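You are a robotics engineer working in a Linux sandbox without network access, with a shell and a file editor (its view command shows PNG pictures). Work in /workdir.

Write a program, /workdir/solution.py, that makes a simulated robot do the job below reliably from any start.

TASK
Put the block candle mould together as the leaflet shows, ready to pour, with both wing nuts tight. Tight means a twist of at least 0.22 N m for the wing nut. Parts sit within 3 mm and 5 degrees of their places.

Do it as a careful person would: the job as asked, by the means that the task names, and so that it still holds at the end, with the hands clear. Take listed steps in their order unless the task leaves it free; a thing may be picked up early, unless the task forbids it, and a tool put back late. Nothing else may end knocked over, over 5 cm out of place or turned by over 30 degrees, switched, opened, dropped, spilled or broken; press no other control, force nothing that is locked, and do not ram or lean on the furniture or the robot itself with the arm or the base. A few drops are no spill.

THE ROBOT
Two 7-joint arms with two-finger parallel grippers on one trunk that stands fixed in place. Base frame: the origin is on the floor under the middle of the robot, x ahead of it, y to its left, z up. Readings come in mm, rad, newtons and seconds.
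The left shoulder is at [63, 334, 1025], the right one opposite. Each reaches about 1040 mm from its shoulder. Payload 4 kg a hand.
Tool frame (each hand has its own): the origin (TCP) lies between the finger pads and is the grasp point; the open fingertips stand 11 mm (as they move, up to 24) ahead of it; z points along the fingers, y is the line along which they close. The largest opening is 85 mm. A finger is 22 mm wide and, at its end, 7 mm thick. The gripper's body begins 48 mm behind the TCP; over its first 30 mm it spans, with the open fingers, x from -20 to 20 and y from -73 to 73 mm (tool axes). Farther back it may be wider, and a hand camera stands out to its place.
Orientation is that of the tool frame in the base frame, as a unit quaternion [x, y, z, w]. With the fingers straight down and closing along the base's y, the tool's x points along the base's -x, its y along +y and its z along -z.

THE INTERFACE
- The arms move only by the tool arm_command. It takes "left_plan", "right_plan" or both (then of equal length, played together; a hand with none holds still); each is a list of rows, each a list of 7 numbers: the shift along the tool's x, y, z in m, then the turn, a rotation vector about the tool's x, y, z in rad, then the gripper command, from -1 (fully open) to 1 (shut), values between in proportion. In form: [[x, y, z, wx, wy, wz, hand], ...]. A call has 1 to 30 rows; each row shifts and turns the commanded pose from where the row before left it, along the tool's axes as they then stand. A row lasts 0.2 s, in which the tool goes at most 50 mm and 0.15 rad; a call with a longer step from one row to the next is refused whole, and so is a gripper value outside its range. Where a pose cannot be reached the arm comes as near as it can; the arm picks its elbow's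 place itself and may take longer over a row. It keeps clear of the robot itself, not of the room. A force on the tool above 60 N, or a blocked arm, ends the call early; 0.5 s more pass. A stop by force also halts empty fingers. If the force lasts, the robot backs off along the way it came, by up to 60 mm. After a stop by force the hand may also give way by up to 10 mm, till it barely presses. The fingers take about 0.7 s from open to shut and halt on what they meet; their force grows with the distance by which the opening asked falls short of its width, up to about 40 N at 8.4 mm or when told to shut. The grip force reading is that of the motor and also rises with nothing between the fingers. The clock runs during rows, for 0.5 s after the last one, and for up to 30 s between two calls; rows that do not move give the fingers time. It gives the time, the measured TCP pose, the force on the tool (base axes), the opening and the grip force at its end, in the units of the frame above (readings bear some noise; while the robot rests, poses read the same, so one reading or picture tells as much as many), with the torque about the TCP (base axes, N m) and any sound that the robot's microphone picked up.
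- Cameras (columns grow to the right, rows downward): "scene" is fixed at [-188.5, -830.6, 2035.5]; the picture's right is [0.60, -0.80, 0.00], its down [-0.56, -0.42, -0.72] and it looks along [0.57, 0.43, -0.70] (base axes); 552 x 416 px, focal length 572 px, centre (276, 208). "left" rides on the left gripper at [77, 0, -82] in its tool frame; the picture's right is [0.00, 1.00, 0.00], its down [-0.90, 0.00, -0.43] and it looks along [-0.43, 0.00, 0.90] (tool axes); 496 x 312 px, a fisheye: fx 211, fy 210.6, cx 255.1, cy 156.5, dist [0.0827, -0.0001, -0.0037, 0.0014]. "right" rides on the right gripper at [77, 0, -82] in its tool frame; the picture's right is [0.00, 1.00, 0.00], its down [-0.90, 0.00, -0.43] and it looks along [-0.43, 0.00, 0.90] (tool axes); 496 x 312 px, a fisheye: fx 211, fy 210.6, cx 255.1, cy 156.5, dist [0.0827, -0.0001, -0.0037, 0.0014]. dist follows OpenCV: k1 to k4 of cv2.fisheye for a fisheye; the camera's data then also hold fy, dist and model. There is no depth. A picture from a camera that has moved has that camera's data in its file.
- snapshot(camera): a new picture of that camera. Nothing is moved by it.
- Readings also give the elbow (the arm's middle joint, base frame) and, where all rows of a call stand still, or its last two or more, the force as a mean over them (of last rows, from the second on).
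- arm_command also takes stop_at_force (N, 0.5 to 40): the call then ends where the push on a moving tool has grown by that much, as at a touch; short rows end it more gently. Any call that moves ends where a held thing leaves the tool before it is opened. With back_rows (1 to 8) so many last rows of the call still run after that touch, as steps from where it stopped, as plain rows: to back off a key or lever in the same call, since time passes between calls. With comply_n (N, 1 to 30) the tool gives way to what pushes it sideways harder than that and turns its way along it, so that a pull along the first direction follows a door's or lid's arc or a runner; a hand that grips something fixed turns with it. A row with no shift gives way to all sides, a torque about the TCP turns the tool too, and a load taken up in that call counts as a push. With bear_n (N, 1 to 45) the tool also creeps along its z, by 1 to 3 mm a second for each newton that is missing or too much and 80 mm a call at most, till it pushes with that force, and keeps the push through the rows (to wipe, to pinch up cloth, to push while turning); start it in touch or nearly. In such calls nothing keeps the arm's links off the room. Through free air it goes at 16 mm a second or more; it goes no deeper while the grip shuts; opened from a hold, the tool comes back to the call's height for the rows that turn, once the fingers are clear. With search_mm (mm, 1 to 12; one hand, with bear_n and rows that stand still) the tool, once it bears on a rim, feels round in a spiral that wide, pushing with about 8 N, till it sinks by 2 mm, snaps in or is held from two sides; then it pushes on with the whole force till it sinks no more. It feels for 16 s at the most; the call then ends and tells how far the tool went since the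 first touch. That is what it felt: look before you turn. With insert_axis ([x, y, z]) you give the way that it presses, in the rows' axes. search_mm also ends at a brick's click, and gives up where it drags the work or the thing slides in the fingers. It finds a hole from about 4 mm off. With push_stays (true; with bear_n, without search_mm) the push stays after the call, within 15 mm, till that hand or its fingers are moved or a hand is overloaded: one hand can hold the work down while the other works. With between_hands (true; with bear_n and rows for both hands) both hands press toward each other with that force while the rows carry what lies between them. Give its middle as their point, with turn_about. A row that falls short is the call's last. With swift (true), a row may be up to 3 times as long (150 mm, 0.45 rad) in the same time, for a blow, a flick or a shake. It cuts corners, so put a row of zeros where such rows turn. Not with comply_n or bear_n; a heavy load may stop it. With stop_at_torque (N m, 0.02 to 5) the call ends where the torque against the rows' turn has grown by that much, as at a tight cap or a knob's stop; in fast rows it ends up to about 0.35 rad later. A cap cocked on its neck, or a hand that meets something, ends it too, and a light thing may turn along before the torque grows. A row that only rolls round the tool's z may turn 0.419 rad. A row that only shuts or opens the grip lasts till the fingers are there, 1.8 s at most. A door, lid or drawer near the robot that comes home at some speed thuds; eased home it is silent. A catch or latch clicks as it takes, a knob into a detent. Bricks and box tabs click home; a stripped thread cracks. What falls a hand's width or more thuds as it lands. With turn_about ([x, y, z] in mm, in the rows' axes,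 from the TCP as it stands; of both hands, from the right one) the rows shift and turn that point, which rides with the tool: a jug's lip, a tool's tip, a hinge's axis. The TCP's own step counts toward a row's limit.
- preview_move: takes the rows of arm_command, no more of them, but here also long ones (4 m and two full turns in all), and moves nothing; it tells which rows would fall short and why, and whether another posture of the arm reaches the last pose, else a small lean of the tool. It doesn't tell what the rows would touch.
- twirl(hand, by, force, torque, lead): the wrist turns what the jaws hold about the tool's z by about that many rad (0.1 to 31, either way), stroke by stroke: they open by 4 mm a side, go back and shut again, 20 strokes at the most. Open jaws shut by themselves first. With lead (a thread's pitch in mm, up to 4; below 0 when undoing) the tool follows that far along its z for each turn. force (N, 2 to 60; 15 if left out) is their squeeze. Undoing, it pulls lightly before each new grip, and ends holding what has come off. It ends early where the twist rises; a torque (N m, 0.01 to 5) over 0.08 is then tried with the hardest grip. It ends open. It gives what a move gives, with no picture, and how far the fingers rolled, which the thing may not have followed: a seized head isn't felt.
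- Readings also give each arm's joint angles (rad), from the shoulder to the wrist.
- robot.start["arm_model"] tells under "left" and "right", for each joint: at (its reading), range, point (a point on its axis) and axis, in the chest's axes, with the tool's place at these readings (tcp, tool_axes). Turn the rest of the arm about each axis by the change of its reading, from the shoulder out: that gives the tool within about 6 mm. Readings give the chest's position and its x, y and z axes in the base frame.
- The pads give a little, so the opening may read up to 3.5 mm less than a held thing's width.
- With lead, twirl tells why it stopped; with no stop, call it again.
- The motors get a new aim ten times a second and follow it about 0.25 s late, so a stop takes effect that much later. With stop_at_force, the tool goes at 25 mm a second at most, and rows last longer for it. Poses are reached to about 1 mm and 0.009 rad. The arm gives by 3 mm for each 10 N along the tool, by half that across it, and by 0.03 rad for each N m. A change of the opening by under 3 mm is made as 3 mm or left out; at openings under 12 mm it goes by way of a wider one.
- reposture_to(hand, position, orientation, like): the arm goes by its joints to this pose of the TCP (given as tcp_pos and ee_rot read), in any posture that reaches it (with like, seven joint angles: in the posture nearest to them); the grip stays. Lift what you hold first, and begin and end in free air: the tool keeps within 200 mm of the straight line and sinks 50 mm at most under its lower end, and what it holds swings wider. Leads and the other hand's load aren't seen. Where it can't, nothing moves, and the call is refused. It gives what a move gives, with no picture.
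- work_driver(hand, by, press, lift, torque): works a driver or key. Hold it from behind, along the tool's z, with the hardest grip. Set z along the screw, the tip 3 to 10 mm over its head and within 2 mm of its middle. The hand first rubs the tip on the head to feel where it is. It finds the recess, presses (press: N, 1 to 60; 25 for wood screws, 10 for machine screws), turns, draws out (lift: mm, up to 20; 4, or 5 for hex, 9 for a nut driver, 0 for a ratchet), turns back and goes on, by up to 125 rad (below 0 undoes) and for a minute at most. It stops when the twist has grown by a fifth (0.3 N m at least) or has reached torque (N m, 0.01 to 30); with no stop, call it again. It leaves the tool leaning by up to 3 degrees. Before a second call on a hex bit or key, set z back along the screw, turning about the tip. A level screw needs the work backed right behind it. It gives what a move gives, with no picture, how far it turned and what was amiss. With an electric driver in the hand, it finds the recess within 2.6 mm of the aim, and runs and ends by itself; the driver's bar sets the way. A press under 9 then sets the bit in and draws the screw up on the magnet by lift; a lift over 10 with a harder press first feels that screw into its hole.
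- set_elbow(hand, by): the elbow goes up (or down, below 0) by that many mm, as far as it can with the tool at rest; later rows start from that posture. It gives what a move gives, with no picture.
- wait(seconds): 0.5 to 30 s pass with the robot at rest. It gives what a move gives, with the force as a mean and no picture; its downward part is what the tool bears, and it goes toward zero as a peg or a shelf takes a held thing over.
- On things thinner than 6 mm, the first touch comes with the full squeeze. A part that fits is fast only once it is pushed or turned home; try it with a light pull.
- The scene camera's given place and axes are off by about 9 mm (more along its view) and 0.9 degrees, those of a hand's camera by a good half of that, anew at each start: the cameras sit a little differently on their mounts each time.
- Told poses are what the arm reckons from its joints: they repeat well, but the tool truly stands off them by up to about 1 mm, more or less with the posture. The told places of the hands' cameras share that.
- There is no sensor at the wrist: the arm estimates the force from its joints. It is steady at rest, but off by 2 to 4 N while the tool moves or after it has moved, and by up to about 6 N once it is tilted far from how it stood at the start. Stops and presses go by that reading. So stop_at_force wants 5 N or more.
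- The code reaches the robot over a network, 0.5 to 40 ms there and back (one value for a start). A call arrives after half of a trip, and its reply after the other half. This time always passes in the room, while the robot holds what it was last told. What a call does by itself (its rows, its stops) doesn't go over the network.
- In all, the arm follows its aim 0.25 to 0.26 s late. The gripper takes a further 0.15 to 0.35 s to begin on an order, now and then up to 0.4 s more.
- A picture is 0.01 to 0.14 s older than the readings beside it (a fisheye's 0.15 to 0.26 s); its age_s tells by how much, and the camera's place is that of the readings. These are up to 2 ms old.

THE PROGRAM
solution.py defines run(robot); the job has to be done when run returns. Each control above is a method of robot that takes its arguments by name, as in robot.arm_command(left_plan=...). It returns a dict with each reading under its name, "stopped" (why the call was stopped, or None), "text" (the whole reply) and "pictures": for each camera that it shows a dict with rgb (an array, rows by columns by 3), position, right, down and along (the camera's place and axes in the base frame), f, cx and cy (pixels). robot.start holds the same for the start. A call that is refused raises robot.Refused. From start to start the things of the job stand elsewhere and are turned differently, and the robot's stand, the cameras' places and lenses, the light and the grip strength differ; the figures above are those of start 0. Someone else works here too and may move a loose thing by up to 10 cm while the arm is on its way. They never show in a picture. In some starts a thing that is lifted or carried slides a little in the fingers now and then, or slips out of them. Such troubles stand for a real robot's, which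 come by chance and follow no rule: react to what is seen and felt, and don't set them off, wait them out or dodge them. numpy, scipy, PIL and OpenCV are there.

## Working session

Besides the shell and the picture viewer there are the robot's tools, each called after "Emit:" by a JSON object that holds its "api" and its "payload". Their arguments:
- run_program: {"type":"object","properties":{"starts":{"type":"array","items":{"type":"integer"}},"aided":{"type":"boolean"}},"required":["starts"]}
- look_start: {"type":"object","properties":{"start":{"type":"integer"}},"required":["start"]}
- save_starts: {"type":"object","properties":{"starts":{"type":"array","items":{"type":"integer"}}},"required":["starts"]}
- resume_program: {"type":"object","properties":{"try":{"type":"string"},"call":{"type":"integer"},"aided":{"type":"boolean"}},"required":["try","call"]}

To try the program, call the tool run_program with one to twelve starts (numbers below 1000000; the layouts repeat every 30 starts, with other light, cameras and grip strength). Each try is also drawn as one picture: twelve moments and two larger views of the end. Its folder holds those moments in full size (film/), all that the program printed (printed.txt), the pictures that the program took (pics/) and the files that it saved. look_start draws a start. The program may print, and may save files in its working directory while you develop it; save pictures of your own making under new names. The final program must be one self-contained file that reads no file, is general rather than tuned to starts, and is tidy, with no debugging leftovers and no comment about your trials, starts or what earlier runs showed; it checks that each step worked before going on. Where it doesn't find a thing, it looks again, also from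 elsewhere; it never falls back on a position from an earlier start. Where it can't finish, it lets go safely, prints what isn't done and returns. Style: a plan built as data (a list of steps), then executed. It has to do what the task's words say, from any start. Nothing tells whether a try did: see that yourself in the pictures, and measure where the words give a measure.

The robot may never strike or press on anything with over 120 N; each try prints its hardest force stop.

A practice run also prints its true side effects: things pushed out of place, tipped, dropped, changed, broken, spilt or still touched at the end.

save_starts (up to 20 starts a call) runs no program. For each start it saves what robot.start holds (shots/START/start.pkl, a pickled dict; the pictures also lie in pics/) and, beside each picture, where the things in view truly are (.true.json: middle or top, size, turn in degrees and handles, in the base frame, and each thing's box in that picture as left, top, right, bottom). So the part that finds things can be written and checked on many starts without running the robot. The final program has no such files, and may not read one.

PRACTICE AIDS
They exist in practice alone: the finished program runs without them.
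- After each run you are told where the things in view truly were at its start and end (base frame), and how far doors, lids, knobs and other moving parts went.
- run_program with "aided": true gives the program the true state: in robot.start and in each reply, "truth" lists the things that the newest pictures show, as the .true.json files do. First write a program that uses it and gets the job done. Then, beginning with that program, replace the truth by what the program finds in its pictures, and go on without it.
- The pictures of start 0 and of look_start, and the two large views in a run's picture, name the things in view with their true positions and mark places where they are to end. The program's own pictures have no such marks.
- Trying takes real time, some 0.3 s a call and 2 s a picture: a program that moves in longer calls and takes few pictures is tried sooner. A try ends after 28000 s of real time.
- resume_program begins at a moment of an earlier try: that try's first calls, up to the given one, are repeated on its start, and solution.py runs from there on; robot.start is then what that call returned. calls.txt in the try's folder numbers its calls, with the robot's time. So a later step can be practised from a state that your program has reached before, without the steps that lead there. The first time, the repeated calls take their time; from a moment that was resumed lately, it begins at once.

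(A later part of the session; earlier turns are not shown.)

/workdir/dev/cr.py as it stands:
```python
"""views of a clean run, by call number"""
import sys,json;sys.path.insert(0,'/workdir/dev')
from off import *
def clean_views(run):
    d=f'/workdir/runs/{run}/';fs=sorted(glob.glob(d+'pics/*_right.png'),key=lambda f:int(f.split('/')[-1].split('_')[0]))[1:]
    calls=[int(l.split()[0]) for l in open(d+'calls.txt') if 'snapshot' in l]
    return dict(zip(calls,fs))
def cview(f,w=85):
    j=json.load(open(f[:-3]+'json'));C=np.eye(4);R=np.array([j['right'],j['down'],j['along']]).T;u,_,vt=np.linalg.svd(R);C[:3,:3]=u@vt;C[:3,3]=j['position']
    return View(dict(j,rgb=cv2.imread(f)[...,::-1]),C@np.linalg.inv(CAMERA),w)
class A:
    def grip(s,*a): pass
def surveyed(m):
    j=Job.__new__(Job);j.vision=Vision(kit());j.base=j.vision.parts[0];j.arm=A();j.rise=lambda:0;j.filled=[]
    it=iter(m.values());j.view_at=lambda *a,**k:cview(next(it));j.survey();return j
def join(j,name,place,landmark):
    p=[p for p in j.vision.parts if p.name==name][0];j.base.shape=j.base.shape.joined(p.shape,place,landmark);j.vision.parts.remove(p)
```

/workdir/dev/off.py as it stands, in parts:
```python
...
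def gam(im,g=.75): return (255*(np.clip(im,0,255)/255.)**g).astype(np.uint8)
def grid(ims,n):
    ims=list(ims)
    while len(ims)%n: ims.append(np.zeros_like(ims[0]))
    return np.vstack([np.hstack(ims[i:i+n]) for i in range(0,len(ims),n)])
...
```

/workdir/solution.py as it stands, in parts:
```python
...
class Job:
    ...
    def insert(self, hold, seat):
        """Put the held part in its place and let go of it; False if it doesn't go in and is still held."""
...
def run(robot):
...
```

View /workdir/view/a.png

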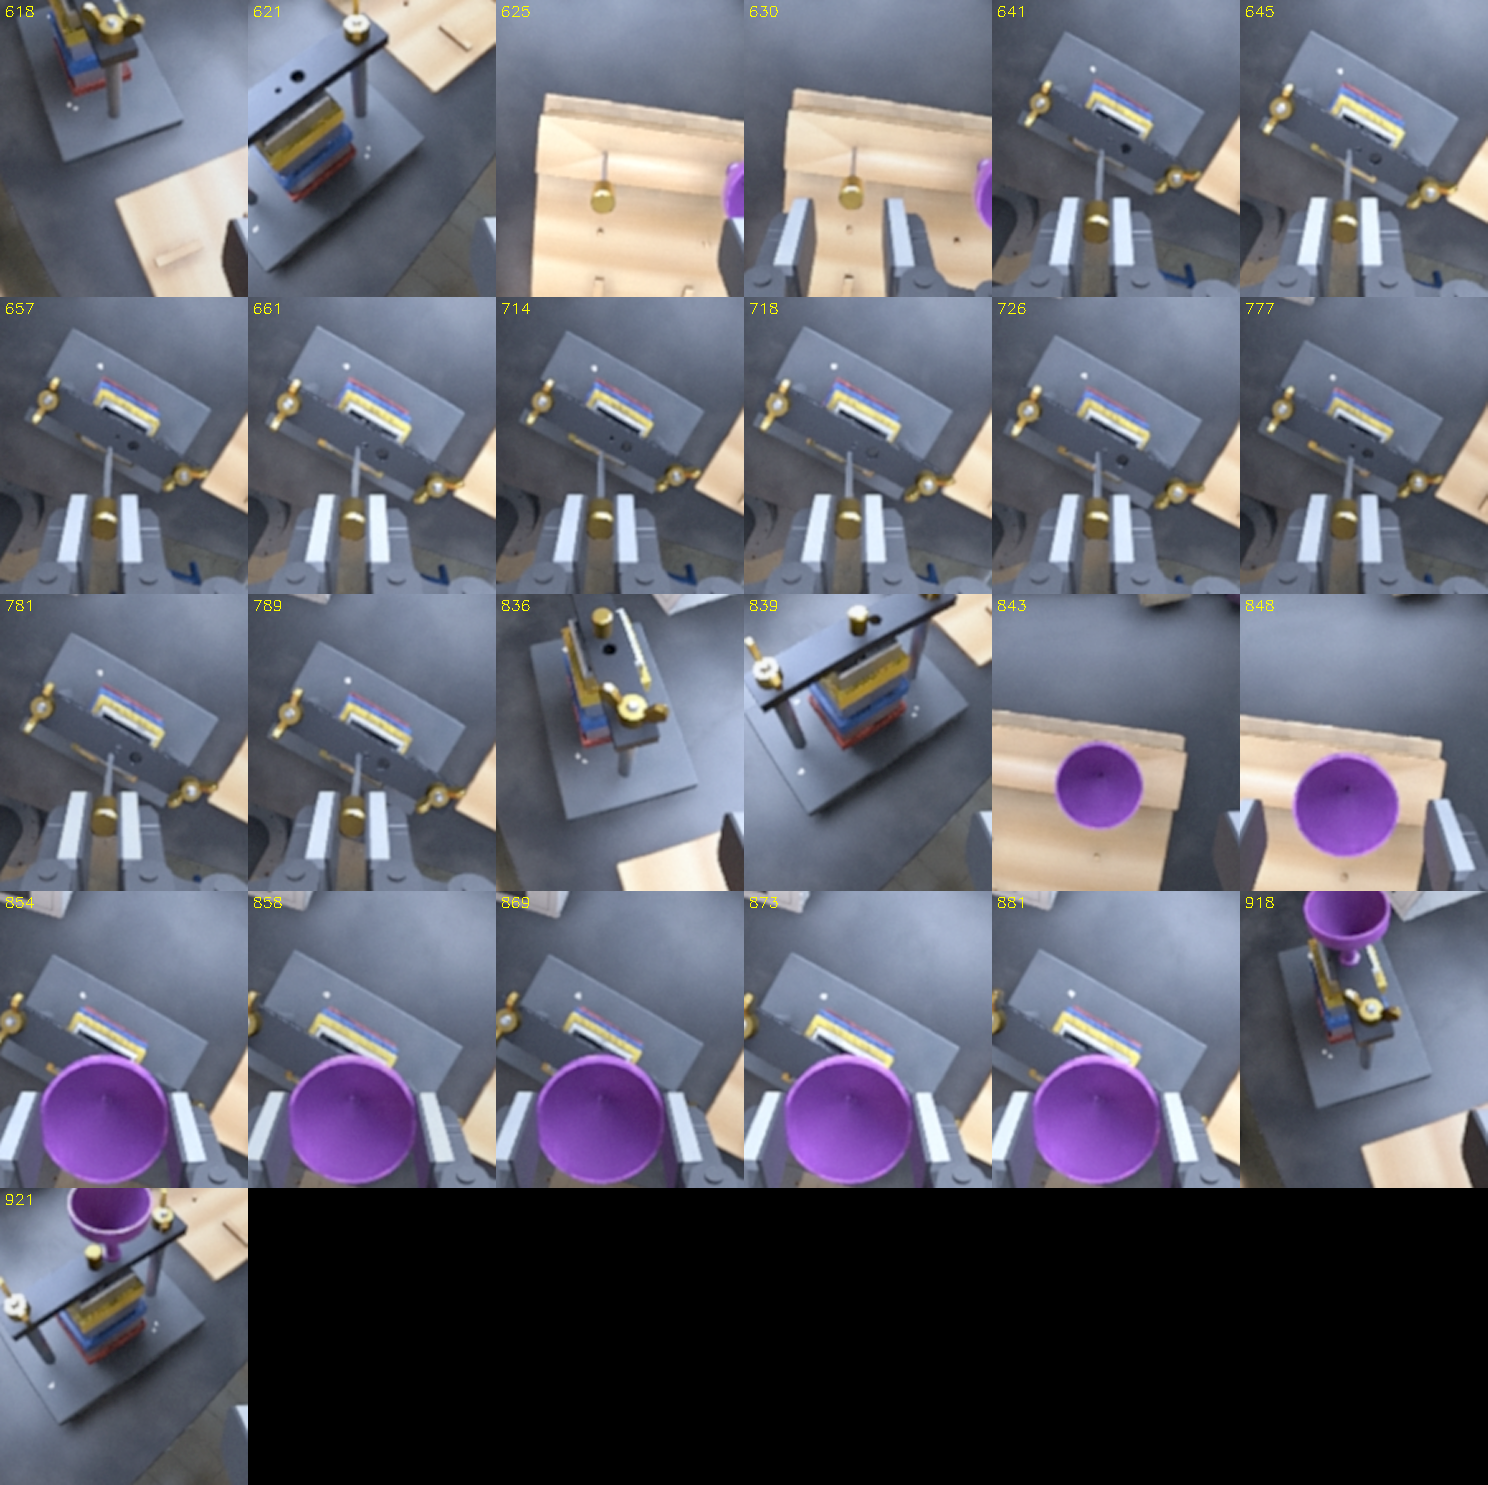

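Emit:
{"api": "run_program", "payload": {"starts": [384,385,386,387,388,389,390,391,392,393,394,395]}}

```text
start 384: the program ran to its end; ended at 1050 s after 676 calls; force stops 0; side effects: none; picture: runs/054_start384/film.png
truly, at the start (base frame, mm): mould base middle [620.0, -212.0, 967.0], turned -92.0 degrees; mould seal middle [645.0, -59.0, 906.0], turned -93.0 degrees; mould half middle [639.0, 71.0, 945.0], turned -78.0 degrees; mould half middle [619.0, 165.0, 945.0], turned 110.0 degrees; wide clamp band middle [552.0, -51.0, 907.0], turned -124.0 degrees; narrow clamp band middle [536.0, 48.0, 907.0], turned -82.0 degrees; mould bridge middle [596.0, -463.0, 921.0], turned -79.0 degrees; wick pin middle [724.0, -388.0, 968.0], turned -79.0 degrees; filling funnel middle [741.0, -476.0, 963.0], turned -79.0 degrees; wing nut middle [651.0, -406.0, 918.0], turned -87.0 degrees; wing nut middle [668.0, -495.0, 918.0], turned -71.0 degrees; leaflet middle [802.0, 95.0, 1033.0], turned -92.0 degrees; fittings rack middle [664.0, -450.0, 922.0], turned -79.0 degrees
truly, at the end (base frame, mm): mould base middle [619.0, -212.0, 967.0], turned -92.0 degrees; mould seal middle [619.0, -211.0, 922.0], turned -92.0 degrees; mould half middle [619.0, -226.0, 965.0], turned -92.0 degrees; mould half middle [619.0, -198.0, 965.0], turned 88.0 degrees; wide clamp band middle [619.0, -212.0, 955.0], turned -92.0 degrees; narrow clamp band middle [619.0, -212.0, 989.0], turned -91.0 degrees; mould bridge middle [619.0, -212.0, 1015.0], turned -91.0 degrees; wick pin middle [619.0, -212.0, 980.0], turned -80.0 degrees; filling funnel middle [620.0, -226.0, 1040.0], turned -81.0 degrees; wing nut middle [621.0, -154.0, 1031.0], turned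 155.0 degrees; wing nut middle [618.0, -270.0, 1031.0], turned -35.0 degrees; fittings rack middle [664.0, -450.0, 922.0], turned -79.0 degrees
truly, parts that move: top black chest drawer slides from 0 (shut) to 353 (open) mm: 0 at the start, 0 to 0 on the way, 0 at the end; second black chest drawer slides from 0 (shut) to 353 (open) mm: 0 at the start, 0 to 0 on the way, 0 at the end
The mould is ready to pour.

start 385: the program ran to its end; ended at 1109 s after 698 calls; force stops 0; side effects: none; picture: runs/054_start385/film.png
truly, at the start (base frame, mm): mould base middle [629.0, -224.0, 967.0], turned -92.0 degrees; mould seal middle [649.0, -69.0, 906.0], turned -87.0 degrees; mould half middle [675.0, 45.0, 945.0], turned -72.0 degrees; mould half middle [656.0, 151.0, 945.0], turned 112.0 degrees; wide clamp band middle [561.0, -29.0, 907.0], turned -82.0 degrees; narrow clamp band middle [542.0, 58.0, 907.0], turned -108.0 degrees; mould bridge middle [564.0, -480.0, 921.0], turned -105.0 degrees; wick pin middle [712.0, -469.0, 968.0], turned -105.0 degrees; filling funnel middle [688.0, -556.0, 963.0], turned -105.0 degrees; wing nut middle [639.0, -454.0, 918.0], turned -113.0 degrees; wing nut middle [615.0, -541.0, 918.0], turned -97.0 degrees; fittings rack middle [632.0, -498.0, 922.0], turned -105.0 degrees; leaflet middle [830.0, 50.0, 1033.0], turned -90.0 degrees
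truly, at the end (base frame, mm): mould base middle [629.0, -224.0, 967.0], turned -93.0 degrees; mould seal middle [629.0, -224.0, 922.0], turned -93.0 degrees; mould half middle [628.0, -239.0, 965.0], turned -93.0 degrees; mould half middle [629.0, -210.0, 965.0], turned 87.0 degrees; wide clamp band middle [629.0, -225.0, 955.0], turned -93.0 degrees; narrow clamp band middle [629.0, -224.0, 989.0], turned -92.0 degrees; mould bridge middle [629.0, -225.0, 1015.0], turned -93.0 degrees; wick pin middle [629.0, -224.0, 980.0], turned -103.0 degrees; filling funnel middle [628.0, -238.0, 1040.0], turned -78.0 degrees; wing nut middle [631.0, -166.0, 1031.0], turned 166.0 degrees; wing nut middle [626.0, -282.0, 1031.0], turned -39.0 degrees; fittings rack middle [632.0, -498.0, 922.0], turned -105.0 degrees
truly, parts that move: top black chest drawer slides from 0 (shut) to 353 (open) mm: 0 at the start, 0 to 0 on the way, 0 at the end; second black chest drawer slides from 0 (shut) to 353 (open) mm: 0 at the start, 0 to 0 on the way, 0 at the end
The mould is ready to pour.

start 386: the program ran to its end; ended at 1138 s after 750 calls; force stops 0; side effects: none; picture: runs/054_start386/film.png
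truly, at the start (base frame, mm): mould base middle [631.0, -211.0, 967.0], turned -97.0 degrees; mould seal middle [662.0, -53.0, 906.0], turned -85.0 degrees; mould half middle [648.0, 34.0, 945.0], turned -86.0 degrees; mould half middle [555.0, 164.0, 945.0], turned 90.0 degrees; wide clamp band middle [567.0, 7.0, 907.0], turned -83.0 degrees; narrow clamp band middle [539.0, 90.0, 907.0], turned -89.0 degrees; mould bridge middle [619.0, -480.0, 921.0], turned -75.0 degrees; wick pin middle [741.0, -395.0, 968.0], turned -75.0 degrees; filling funnel middle [765.0, -482.0, 963.0], turned -75.0 degrees; wing nut middle [670.0, -419.0, 918.0], turned -83.0 degrees; wing nut middle [694.0, -506.0, 918.0], turned -67.0 degrees
truly, at the end (base frame, mm): mould base middle [630.0, -211.0, 967.0], turned -97.0 degrees; mould seal middle [630.0, -211.0, 922.0], turned -97.0 degrees; mould half middle [629.0, -225.0, 965.0], turned -97.0 degrees; mould half middle [632.0, -197.0, 965.0], turned 83.0 degrees; wide clamp band middle [630.0, -211.0, 955.0], turned -97.0 degrees; narrow clamp band middle [630.0, -210.0, 989.0], turned -97.0 degrees; mould bridge middle [630.0, -210.0, 1015.0], turned -97.0 degrees; wick pin middle [630.0, -210.0, 980.0], turned -54.0 degrees; filling funnel middle [629.0, -223.0, 1040.0], turned -51.0 degrees; wing nut middle [623.0, -269.0, 1031.0], turned -41.0 degrees; wing nut middle [638.0, -154.0, 1031.0], turned -8.0 degrees; fittings rack middle [687.0, -461.0, 922.0], turned -75.0 degrees
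truly, parts that move: top black chest drawer slides from 0 (shut) to 353 (open) mm: 0 at the start, 0 to 0 on the way, 0 at the end; second black chest drawer slides from 0 (shut) to 353 (open) mm: 0 at the start, 0 to 0 on the way, 0 at the end
The mould is ready to pour.

start 387: the program ran to its end; ended at 1035 s after 661 calls; force stops 0; side effects: none; picture: runs/054_start387/film.png
truly, at the start (base frame, mm): mould base middle [622.0, -219.0, 967.0], turned -92.0 degrees; mould seal middle [633.0, -21.0, 906.0], turned -75.0 degrees; mould half middle [634.0, 69.0, 945.0], turned -74.0 degrees; mould half middle [590.0, 156.0, 945.0], turned 67.0 degrees; wide clamp band middle [549.0, -6.0, 907.0], turned -77.0 degrees; narrow clamp band middle [553.0, 77.0, 907.0], turned -85.0 degrees; mould bridge middle [599.0, -468.0, 921.0], turned -104.0 degrees; wick pin middle [746.0, -452.0, 968.0], turned -104.0 degrees; filling funnel middle [725.0, -540.0, 963.0], turned -104.0 degrees; wing nut middle [672.0, -439.0, 918.0], turned -112.0 degrees; wing nut middle [651.0, -527.0, 918.0], turned -96.0 degrees
truly, at the end (base frame, mm): mould base middle [622.0, -219.0, 967.0], turned -92.0 degrees; mould seal middle [622.0, -219.0, 922.0], turned -92.0 degrees; mould half middle [621.0, -233.0, 965.0], turned -92.0 degrees; mould half middle [622.0, -205.0, 965.0], turned 88.0 degrees; wide clamp band middle [622.0, -219.0, 955.0], turned -92.0 degrees; narrow clamp band middle [622.0, -219.0, 989.0], turned -91.0 degrees; mould bridge middle [622.0, -218.0, 1015.0], turned -92.0 degrees; filling funnel middle [622.0, -231.0, 1040.0], turned -75.0 degrees; wing nut middle [624.0, -161.0, 1031.0], turned 164.0 degrees; wing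 nut middle [620.0, -277.0, 1031.0], turned -34.0 degrees; fittings rack middle [667.0, -484.0, 922.0], turned -104.0 degrees
truly, parts that move: top black chest drawer slides from 0 (shut) to 353 (open) mm: 0 at the start, 0 to 0 on the way, 0 at the end; second black chest drawer slides from 0 (shut) to 353 (open) mm: 0 at the start, 0 to 0 on the way, 0 at the end
The mould is ready to pour.

start 388: the program ran to its end; ended at 1075 s after 706 calls; force stops 0; side effects: none; picture: runs/054_start388/film.png
truly, at the start (base frame, mm): mould base middle [619.0, -211.0, 967.0], turned -76.0 degrees; mould seal middle [662.0, -46.0, 906.0], turned -78.0 degrees; mould half middle [649.0, 32.0, 945.0], turned -62.0 degrees; mould half middle [654.0, 145.0, 945.0], turned 125.0 degrees; wide clamp band middle [553.0, -52.0, 907.0], turned -92.0 degrees; narrow clamp band middle [560.0, 103.0, 907.0], turned -104.0 degrees; mould bridge middle [566.0, -490.0, 921.0], turned -79.0 degrees; wick pin middle [693.0, -414.0, 968.0], turned -79.0 degrees; filling funnel middle [711.0, -502.0, 963.0], turned -79.0 degrees; wing nut middle [621.0, -433.0, 918.0], turned -87.0 degrees; wing nut middle [639.0, -521.0, 918.0], turned -71.0 degrees; fittings rack middle [635.0, -476.0, 922.0], turned -79.0 degrees
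truly, at the end (base frame, mm): mould base middle [618.0, -211.0, 967.0], turned -76.0 degrees; mould seal middle [618.0, -211.0, 922.0], turned 104.0 degrees; mould half middle [622.0, -225.0, 965.0], turned -76.0 degrees; mould half middle [615.0, -197.0, 965.0], turned 104.0 degrees; wide clamp band middle [618.0, -211.0, 955.0], turned -76.0 degrees; narrow clamp band middle [618.0, -211.0, 989.0], turned -76.0 degrees; mould bridge middle [618.0, -212.0, 1015.0], turned -76.0 degrees; wick pin middle [618.0, -212.0, 980.0], turned -62.0 degrees; filling funnel middle [621.0, -224.0, 1040.0], turned -65.0 degrees; wing nut middle [633.0, -268.0, 1031.0], turned -53.0 degrees; wing nut middle [604.0, -155.0, 1031.0], turned -22.0 degrees; fittings rack middle [635.0, -476.0, 922.0], turned -79.0 degrees
truly, parts that move: top black chest drawer slides from 0 (shut) to 353 (open) mm: 0 at the start, 0 to 0 on the way, 0 at the end; second black chest drawer slides from 0 (shut) to 353 (open) mm: 0 at the start, 0 to 0 on the way, 0 at the end
The mould is ready to pour.

start 389: the program ran to its end; ended at 1105 s after 696 calls; force stops 0; side effects: none; picture: runs/054_start389/film.png
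truly, at the start (base frame, mm): mould base middle [634.0, -221.0, 967.0], turned -107.0 degrees; mould seal middle [657.0, -29.0, 906.0], turned -109.0 degrees; mould half middle [632.0, 63.0, 945.0], turned -100.0 degrees; mould half middle [673.0, 158.0, 945.0], turned 118.0 degrees; wide clamp band middle [565.0, -31.0, 907.0], turned -85.0 degrees; narrow clamp band middle [542.0, 88.0, 907.0], turned -76.0 degrees; mould bridge middle [623.0, -493.0, 921.0], turned -70.0 degrees; wick pin middle [738.0, -399.0, 968.0], turned -70.0 degrees; filling funnel middle [769.0, -483.0, 963.0], turned -70.0 degrees; wing nut middle [669.0, -428.0, 918.0], turned -78.0 degrees; wing nut middle [700.0, -513.0, 918.0], turned -62.0 degrees; fittings rack middle [689.0, -469.0, 922.0], turned -70.0 degrees
truly, at the end (base frame, mm): mould base middle [634.0, -221.0, 967.0], turned -107.0 degrees; mould seal middle [635.0, -221.0, 922.0], turned -107.0 degrees; mould half middle [631.0, -234.0, 965.0], turned -107.0 degrees; mould half middle [639.0, -207.0, 965.0], turned 73.0 degrees; wide clamp band middle [635.0, -220.0, 955.0], turned -107.0 degrees; narrow clamp band middle [635.0, -220.0, 989.0], turned -107.0 degrees; mould bridge middle [635.0, -221.0, 1015.0], turned -107.0 degrees; wick pin middle [635.0, -221.0, 980.0], turned -54.0 degrees; filling funnel middle [632.0, -233.0, 1040.0], turned -57.0 degrees; wing nut middle [618.0, -277.0, 1031.0], turned -43.0 degrees; wing nut middle [651.0, -166.0, 1031.0], turned -22.0 degrees; fittings rack middle [689.0, -469.0, 922.0], turned -70.0 degrees
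truly, parts that move: top black chest drawer slides from 0 (shut) to 353 (open) mm: 0 at the start, 0 to 0 on the way, 0 at the end; second black chest drawer slides from 0 (shut) to 353 (open) mm: 0 at the start, 0 to 0 on the way, 0 at the end
The mould is ready to pour.

start 390: the program ran to its end; ended at 1167 s after 751 calls; force stops 0; side effects: none; picture: runs/054_start390/film.png
truly, at the start (base frame, mm): mould base middle [622.0, -209.0, 967.0], turned -99.0 degrees; mould seal middle [661.0, -49.0, 906.0], turned -66.0 degrees; mould half middle [655.0, 78.0, 945.0], turned -83.0 degrees; mould half middle [556.0, 165.0, 945.0], turned 103.0 degrees; wide clamp band middle [552.0, -61.0, 907.0], turned -83.0 degrees; narrow clamp band middle [647.0, 155.0, 907.0], turned -57.0 degrees; mould bridge middle [614.0, -484.0, 921.0], turned -102.0 degrees; wick pin middle [761.0, -466.0, 968.0], turned -102.0 degrees; filling funnel middle [742.0, -553.0, 963.0], turned -102.0 degrees; wing nut middle [687.0, -454.0, 918.0], turned -110.0 degrees; wing nut middle [668.0, -542.0, 918.0], turned -94.0 degrees; leaflet middle [824.0, 53.0, 1033.0], turned -93.0 degrees; fittings rack middle [683.0, -499.0, 922.0], turned -102.0 degrees
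truly, at the end (base frame, mm): mould base middle [622.0, -209.0, 967.0], turned -99.0 degrees; mould seal middle [622.0, -209.0, 922.0], turned -99.0 degrees; mould half middle [619.0, -222.0, 965.0], turned -99.0 degrees; mould half middle [624.0, -194.0, 965.0], turned 81.0 degrees; wide clamp band middle [622.0, -208.0, 955.0], turned -99.0 degrees; narrow clamp band middle [622.0, -208.0, 989.0], turned -99.0 degrees; mould bridge middle [623.0, -210.0, 1015.0], turned -99.0 degrees; wick pin middle [622.0, -210.0, 980.0], turned -81.0 degrees; filling funnel middle [621.0, -223.0, 1040.0], turned 171.0 degrees; wing nut middle [613.0, -266.0, 1031.0], turned -14.0 degrees; wing nut middle [631.0, -151.0, 1031.0], turned -5.0 degrees; fittings rack middle [683.0, -499.0, 922.0], turned -102.0 degrees
truly, parts that move: top black chest drawer slides from 0 (shut) to 353 (open) mm: 0 at the start, 0 to 0 on the way, 0 at the end; second black chest drawer slides from 0 (shut) to 353 (open) mm: 0 at the start, 0 to 0 on the way, 0 at the end
The funnel has slipped out of the fingers.
The mould is ready to pour.

start 391: the program ran to its end; ended at 1020 s after 648 calls; force stops 0; side effects: none; picture: runs/054_start391/film.png
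truly, at the start (base frame, mm): mould base middle [612.0, -222.0, 967.0], turned -79.0 degrees; mould seal middle [637.0, -79.0, 906.0], turned -93.0 degrees; mould half middle [665.0, 23.0, 945.0], turned -100.0 degrees; mould half middle [672.0, 144.0, 945.0], turned 91.0 degrees; wide clamp band middle [536.0, -67.0, 907.0], turned -98.0 degrees; narrow clamp band middle [573.0, 58.0, 907.0], turned -89.0 degrees; mould bridge middle [582.0, -466.0, 921.0], turned -111.0 degrees; wick pin middle [730.0, -470.0, 968.0], turned -111.0 degrees; filling funnel middle [698.0, -554.0, 963.0], turned -111.0 degrees; wing nut middle [659.0, -447.0, 918.0], turned -119.0 degrees; wing nut middle [627.0, -532.0, 918.0], turned -103.0 degrees; fittings rack middle [647.0, -491.0, 922.0], turned -111.0 degrees; leaflet middle [820.0, 89.0, 1033.0], turned -87.0 degrees
truly, at the end (base frame, mm): mould base middle [612.0, -222.0, 967.0], turned -79.0 degrees; mould seal middle [612.0, -223.0, 922.0], turned -79.0 degrees; mould half middle [614.0, -236.0, 965.0], turned -79.0 degrees; mould half middle [608.0, -208.0, 965.0], turned 101.0 degrees; wide clamp band middle [611.0, -222.0, 955.0], turned -79.0 degrees; narrow clamp band middle [612.0, -222.0, 989.0], turned -79.0 degrees; mould bridge middle [612.0, -221.0, 1015.0], turned -79.0 degrees; wick pin middle [612.0, -222.0, 980.0], turned -99.0 degrees; filling funnel middle [614.0, -235.0, 1040.0], turned -70.0 degrees; wing nut middle [623.0, -279.0, 1031.0], turned 147.0 degrees; wing nut middle [600.0, -165.0, 1031.0], turned -28.0 degrees; fittings rack middle [647.0, -491.0, 922.0], turned -111.0 degrees
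truly, parts that move: top black chest drawer slides from 0 (shut) to 353 (open) mm: 0 at the start, 0 to 0 on the way, 0 at the end; second black chest drawer slides from 0 (shut) to 353 (open) mm: 0 at the start, 0 to 0 on the way, 0 at the end
The mould is ready to pour.

start 392: the program ran to its end; ended at 1172 s after 752 calls; force stops 0; side effects: none; picture: runs/054_start392/film.png
truly, at the start (base frame, mm): mould base middle [696.0, -237.0, 967.0], turned -80.0 degrees; mould seal middle [555.0, -159.0, 906.0], turned -88.0 degrees; mould half middle [650.0, 65.0, 945.0], turned -110.0 degrees; mould half middle [649.0, 165.0, 945.0], turned 74.0 degrees; wide clamp band middle [565.0, -32.0, 907.0], turned -89.0 degrees; narrow clamp band middle [563.0, 122.0, 907.0], turned -65.0 degrees; mould bridge middle [542.0, -478.0, 921.0], turned -92.0 degrees; wick pin middle [683.0, -434.0, 968.0], turned -92.0 degrees; filling funnel middle [680.0, -524.0, 963.0], turned -92.0 degrees; wing nut middle [608.0, -436.0, 918.0], turned -100.0 degrees; wing nut middle [605.0, -526.0, 918.0], turned -84.0 degrees; leaflet middle [805.0, 86.0, 1033.0], turned -92.0 degrees; top black chest drawer middle [649.0, -190.0, 765.0], slid to 0.0 (shut 0.0, open 353.0)
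truly, at the end (base frame, mm): mould base middle [677.0, -241.0, 967.0], turned -83.0 degrees; mould seal middle [678.0, -242.0, 922.0], turned -83.0 degrees; mould half middle [679.0, -256.0, 965.0], turned -83.0 degrees; mould half middle [675.0, -227.0, 965.0], turned 97.0 degrees; wide clamp band middle [677.0, -241.0, 955.0], turned -83.0 degrees; narrow clamp band middle [677.0, -242.0, 989.0], turned -83.0 degrees; mould bridge middle [677.0, -242.0, 1015.0], turned -83.0 degrees; wick pin middle [676.0, -242.0, 980.0], turned -84.0 degrees; filling funnel middle [678.0, -255.0, 1040.0], turned -55.0 degrees; wing nut middle [670.0, -184.0, 1031.0], turned -34.0 degrees; wing nut middle [684.0, -299.0, 1031.0], turned -27.0 degrees; fittings rack middle [611.0, -481.0, 922.0], turned -92.0 degrees
truly, parts that move: top black chest drawer slides from 0 (shut) to 353 (open) mm: 0 at the start, 0 to 0 on the way, 0 at the end; second black chest drawer slides from 0 (shut) to 353 (open) mm: 0 at the start, 0 to 0 on the way, 0 at the end
The mould is ready to pour.

start 393: the program ran to its end; ended at 1011 s after 633 calls; force stops 0; side effects: none; picture: runs/054_start393/film.png
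truly, at the start (base frame, mm): mould base middle [646.0, -240.0, 967.0], turned -89.0 degrees; mould seal middle [678.0, -69.0, 906.0], turned -97.0 degrees; mould half middle [656.0, 66.0, 945.0], turned -61.0 degrees; mould half middle [662.0, 150.0, 945.0], turned 115.0 degrees; wide clamp band middle [561.0, -98.0, 907.0], turned -123.0 degrees; narrow clamp band middle [569.0, 11.0, 907.0], turned -63.0 degrees; mould bridge middle [598.0, -482.0, 921.0], turned -103.0 degrees; wick pin middle [745.0, -466.0, 968.0], turned -103.0 degrees; filling funnel middle [725.0, -553.0, 963.0], turned -103.0 degrees; wing nut middle [671.0, -453.0, 918.0], turned -111.0 degrees; wing nut middle [651.0, -541.0, 918.0], turned -95.0 degrees; leaflet middle [835.0, 100.0, 1033.0], turned -90.0 degrees
truly, at the end (base frame, mm): mould base middle [646.0, -240.0, 967.0], turned -89.0 degrees; mould seal middle [645.0, -240.0, 922.0], turned -90.0 degrees; mould half middle [646.0, -255.0, 965.0], turned -90.0 degrees; mould half middle [646.0, -226.0, 965.0], turned 91.0 degrees; wide clamp band middle [646.0, -241.0, 955.0], turned -89.0 degrees; narrow clamp band middle [646.0, -241.0, 989.0], turned -89.0 degrees; mould bridge middle [646.0, -239.0, 1015.0], turned -89.0 degrees; wick pin middle [646.0, -240.0, 980.0], turned -101.0 degrees; filling funnel middle [647.0, -253.0, 1040.0], turned -73.0 degrees; wing nut middle [645.0, -182.0, 1031.0], turned 165.0 degrees; wing nut middle [646.0, -298.0, 1031.0], turned -39.0 degrees; fittings rack middle [666.0, -498.0, 922.0], turned -103.0 degrees
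truly, parts that move: top black chest drawer slides from 0 (shut) to 353 (open) mm: 0 at the start, 0 to 0 on the way, 0 at the end; second black chest drawer slides from 0 (shut) to 353 (open) mm: 0 at the start, 0 to 0 on the way, 0 at the end
The mould is ready to pour.

start 394: the program ran to its end; ended at 1008 s after 648 calls; force stops 0; side effects: none; picture: runs/054_start394/film.png
truly, at the start (base frame, mm): mould base middle [617.0, -214.0, 967.0], turned -74.0 degrees; mould seal middle [665.0, -45.0, 906.0], turned -87.0 degrees; mould half middle [683.0, 58.0, 945.0], turned -67.0 degrees; mould half middle [569.0, 157.0, 945.0], turned 102.0 degrees; wide clamp band middle [571.0, -14.0, 907.0], turned -107.0 degrees; narrow clamp band middle [558.0, 78.0, 907.0], turned -73.0 degrees; mould bridge middle [577.0, -454.0, 921.0], turned -91.0 degrees; wick pin middle [718.0, -407.0, 968.0], turned -91.0 degrees; filling funnel middle [717.0, -496.0, 963.0], turned -91.0 degrees; wing nut middle [643.0, -410.0, 918.0], turned -99.0 degrees; wing nut middle [642.0, -500.0, 918.0], turned -83.0 degrees; fittings rack middle [647.0, -455.0, 922.0], turned -91.0 degrees
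truly, at the end (base frame, mm): mould base middle [617.0, -214.0, 967.0], turned -74.0 degrees; mould seal middle [618.0, -214.0, 922.0], turned -74.0 degrees; mould half middle [621.0, -227.0, 965.0], turned -74.0 degrees; mould half middle [613.0, -200.0, 965.0], turned 106.0 degrees; wide clamp band middle [617.0, -213.0, 955.0], turned -74.0 degrees; narrow clamp band middle [617.0, -213.0, 989.0], turned -74.0 degrees; mould bridge middle [618.0, -213.0, 1015.0], turned -74.0 degrees; wick pin middle [618.0, -213.0, 980.0], turned -78.0 degrees; filling funnel middle [621.0, -225.0, 1040.0], turned -75.0 degrees; wing nut middle [633.0, -269.0, 1031.0], turned 161.0 degrees; wing nut middle [602.0, -158.0, 1031.0], turned -22.0 degrees; fittings rack middle [647.0, -455.0, 922.0], turned -91.0 degrees
truly, parts that move: top black chest drawer slides from 0 (shut) to 353 (open) mm: 0 at the start, 0 to 0 on the way, 0 at the end; second black chest drawer slides from 0 (shut) to 353 (open) mm: 0 at the start, 0 to 0 on the way, 0 at the end
The mould is ready to pour.

start 395: the program ran to its end; ended at 1026 s after 637 calls; force stops 0; side effects: none; picture: runs/054_start395/film.png
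truly, at the start (base frame, mm): mould base middle [660.0, -236.0, 967.0], turned -83.0 degrees; mould seal middle [615.0, -81.0, 906.0], turned -90.0 degrees; mould half middle [635.0, 72.0, 945.0], turned -81.0 degrees; mould half middle [667.0, 129.0, 945.0], turned 116.0 degrees; wide clamp band middle [540.0, -43.0, 907.0], turned -83.0 degrees; narrow clamp band middle [532.0, 91.0, 907.0], turned -84.0 degrees; mould bridge middle [649.0, -453.0, 921.0], turned -92.0 degrees; wick pin middle [790.0, -407.0, 968.0], turned -92.0 degrees; filling funnel middle [787.0, -497.0, 963.0], turned -92.0 degrees; wing nut middle [715.0, -410.0, 918.0], turned -100.0 degrees; wing nut middle [712.0, -500.0, 918.0], turned -84.0 degrees; leaflet middle [832.0, 82.0, 1033.0], turned -90.0 degrees
truly, at the end (base frame, mm): mould base middle [660.0, -236.0, 967.0], turned -83.0 degrees; mould seal middle [660.0, -236.0, 922.0], turned -83.0 degrees; mould half middle [662.0, -250.0, 965.0], turned -83.0 degrees; mould half middle [658.0, -222.0, 965.0], turned 97.0 degrees; wide clamp band middle [660.0, -236.0, 955.0], turned -82.0 degrees; narrow clamp band middle [660.0, -236.0, 989.0], turned -82.0 degrees; mould bridge middle [660.0, -236.0, 1015.0], turned -83.0 degrees; wick pin middle [660.0, -235.0, 980.0], turned -85.0 degrees; filling funnel middle [662.0, -249.0, 1040.0], turned -84.0 degrees; wing nut middle [652.0, -179.0, 1031.0], turned 171.0 degrees; wing nut middle [667.0, -294.0, 1031.0], turned -59.0 degrees; fittings rack middle [719.0, -455.0, 922.0], turned -92.0 degrees
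truly, parts that move: top black chest drawer slides from 0 (shut) to 353 (open) mm: 0 at the start, 0 to 0 on the way, 0 at the end; second black chest drawer slides from 0 (shut) to 353 (open) mm: 0 at the start, 0 to 0 on the way, 0 at the end
The mould is ready to pour.
```

```bash
cd /workdir && diff solution.py runs/054_start395/solution.py && echo same_as_tried && grep -nE 'open\(|pickle|truth|INJECT|start[ _]?[0-9]|debug' solution.py; export OMP_NUM_THREADS=1 && python3 - <<'E'
import sys;sys.path.insert(0,'/workdir/dev')
from cr import *
ims=[]
def add(run,ks,m):
    for c in ks:
        im=gam(cv2.imread(m[c])[:250,100:400]);cv2.putText(im,f'{run[-3:]}:{c}',(4,16),0,.5,(0,255,255),1);ims.append(im)
m=clean_views('054_start387');k=list(m);add('387',k[-8:-6]+k[-2:],m)
m=clean_views('053_start375');k=[c for c in m if 455<c<530];print(k);add('375',k[:11],m)
m=clean_views('054_start390');k=list(m);print(k[-28:]);add('390',k[-24:-4:2][:8]+k[-2:],m)
cv2.imwrite('/workdir/view/a.png',grid(ims,5))
E
```

```text
same_as_tried
[456, 459, 463, 468, 478, 481, 484, 487, 490, 493, 496, 501, 507, 511, 525, 528]
[519, 524, 531, 535, 547, 550, 645, 648, 652, 657, 664, 668, 679, 682, 686, 691, 701, 704, 707, 710, 713, 716, 719, 724, 731, 735, 746, 749]
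```

View /workdir/view/a.png

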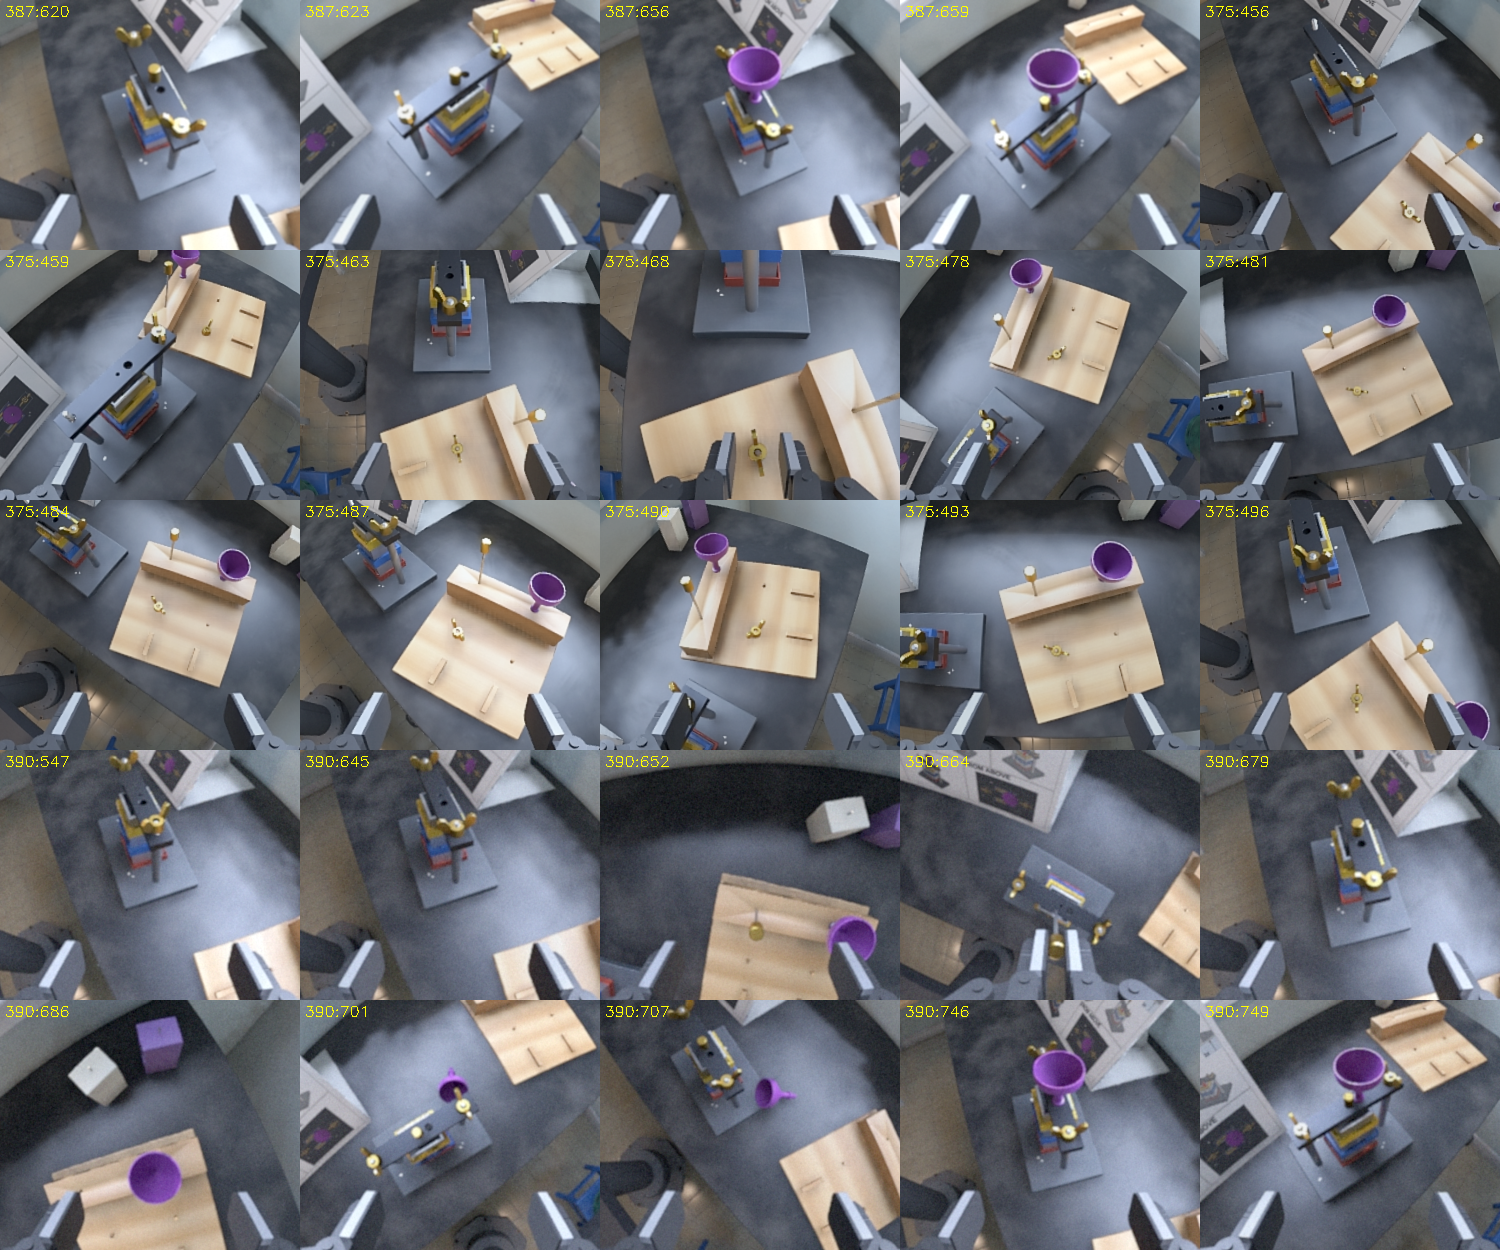

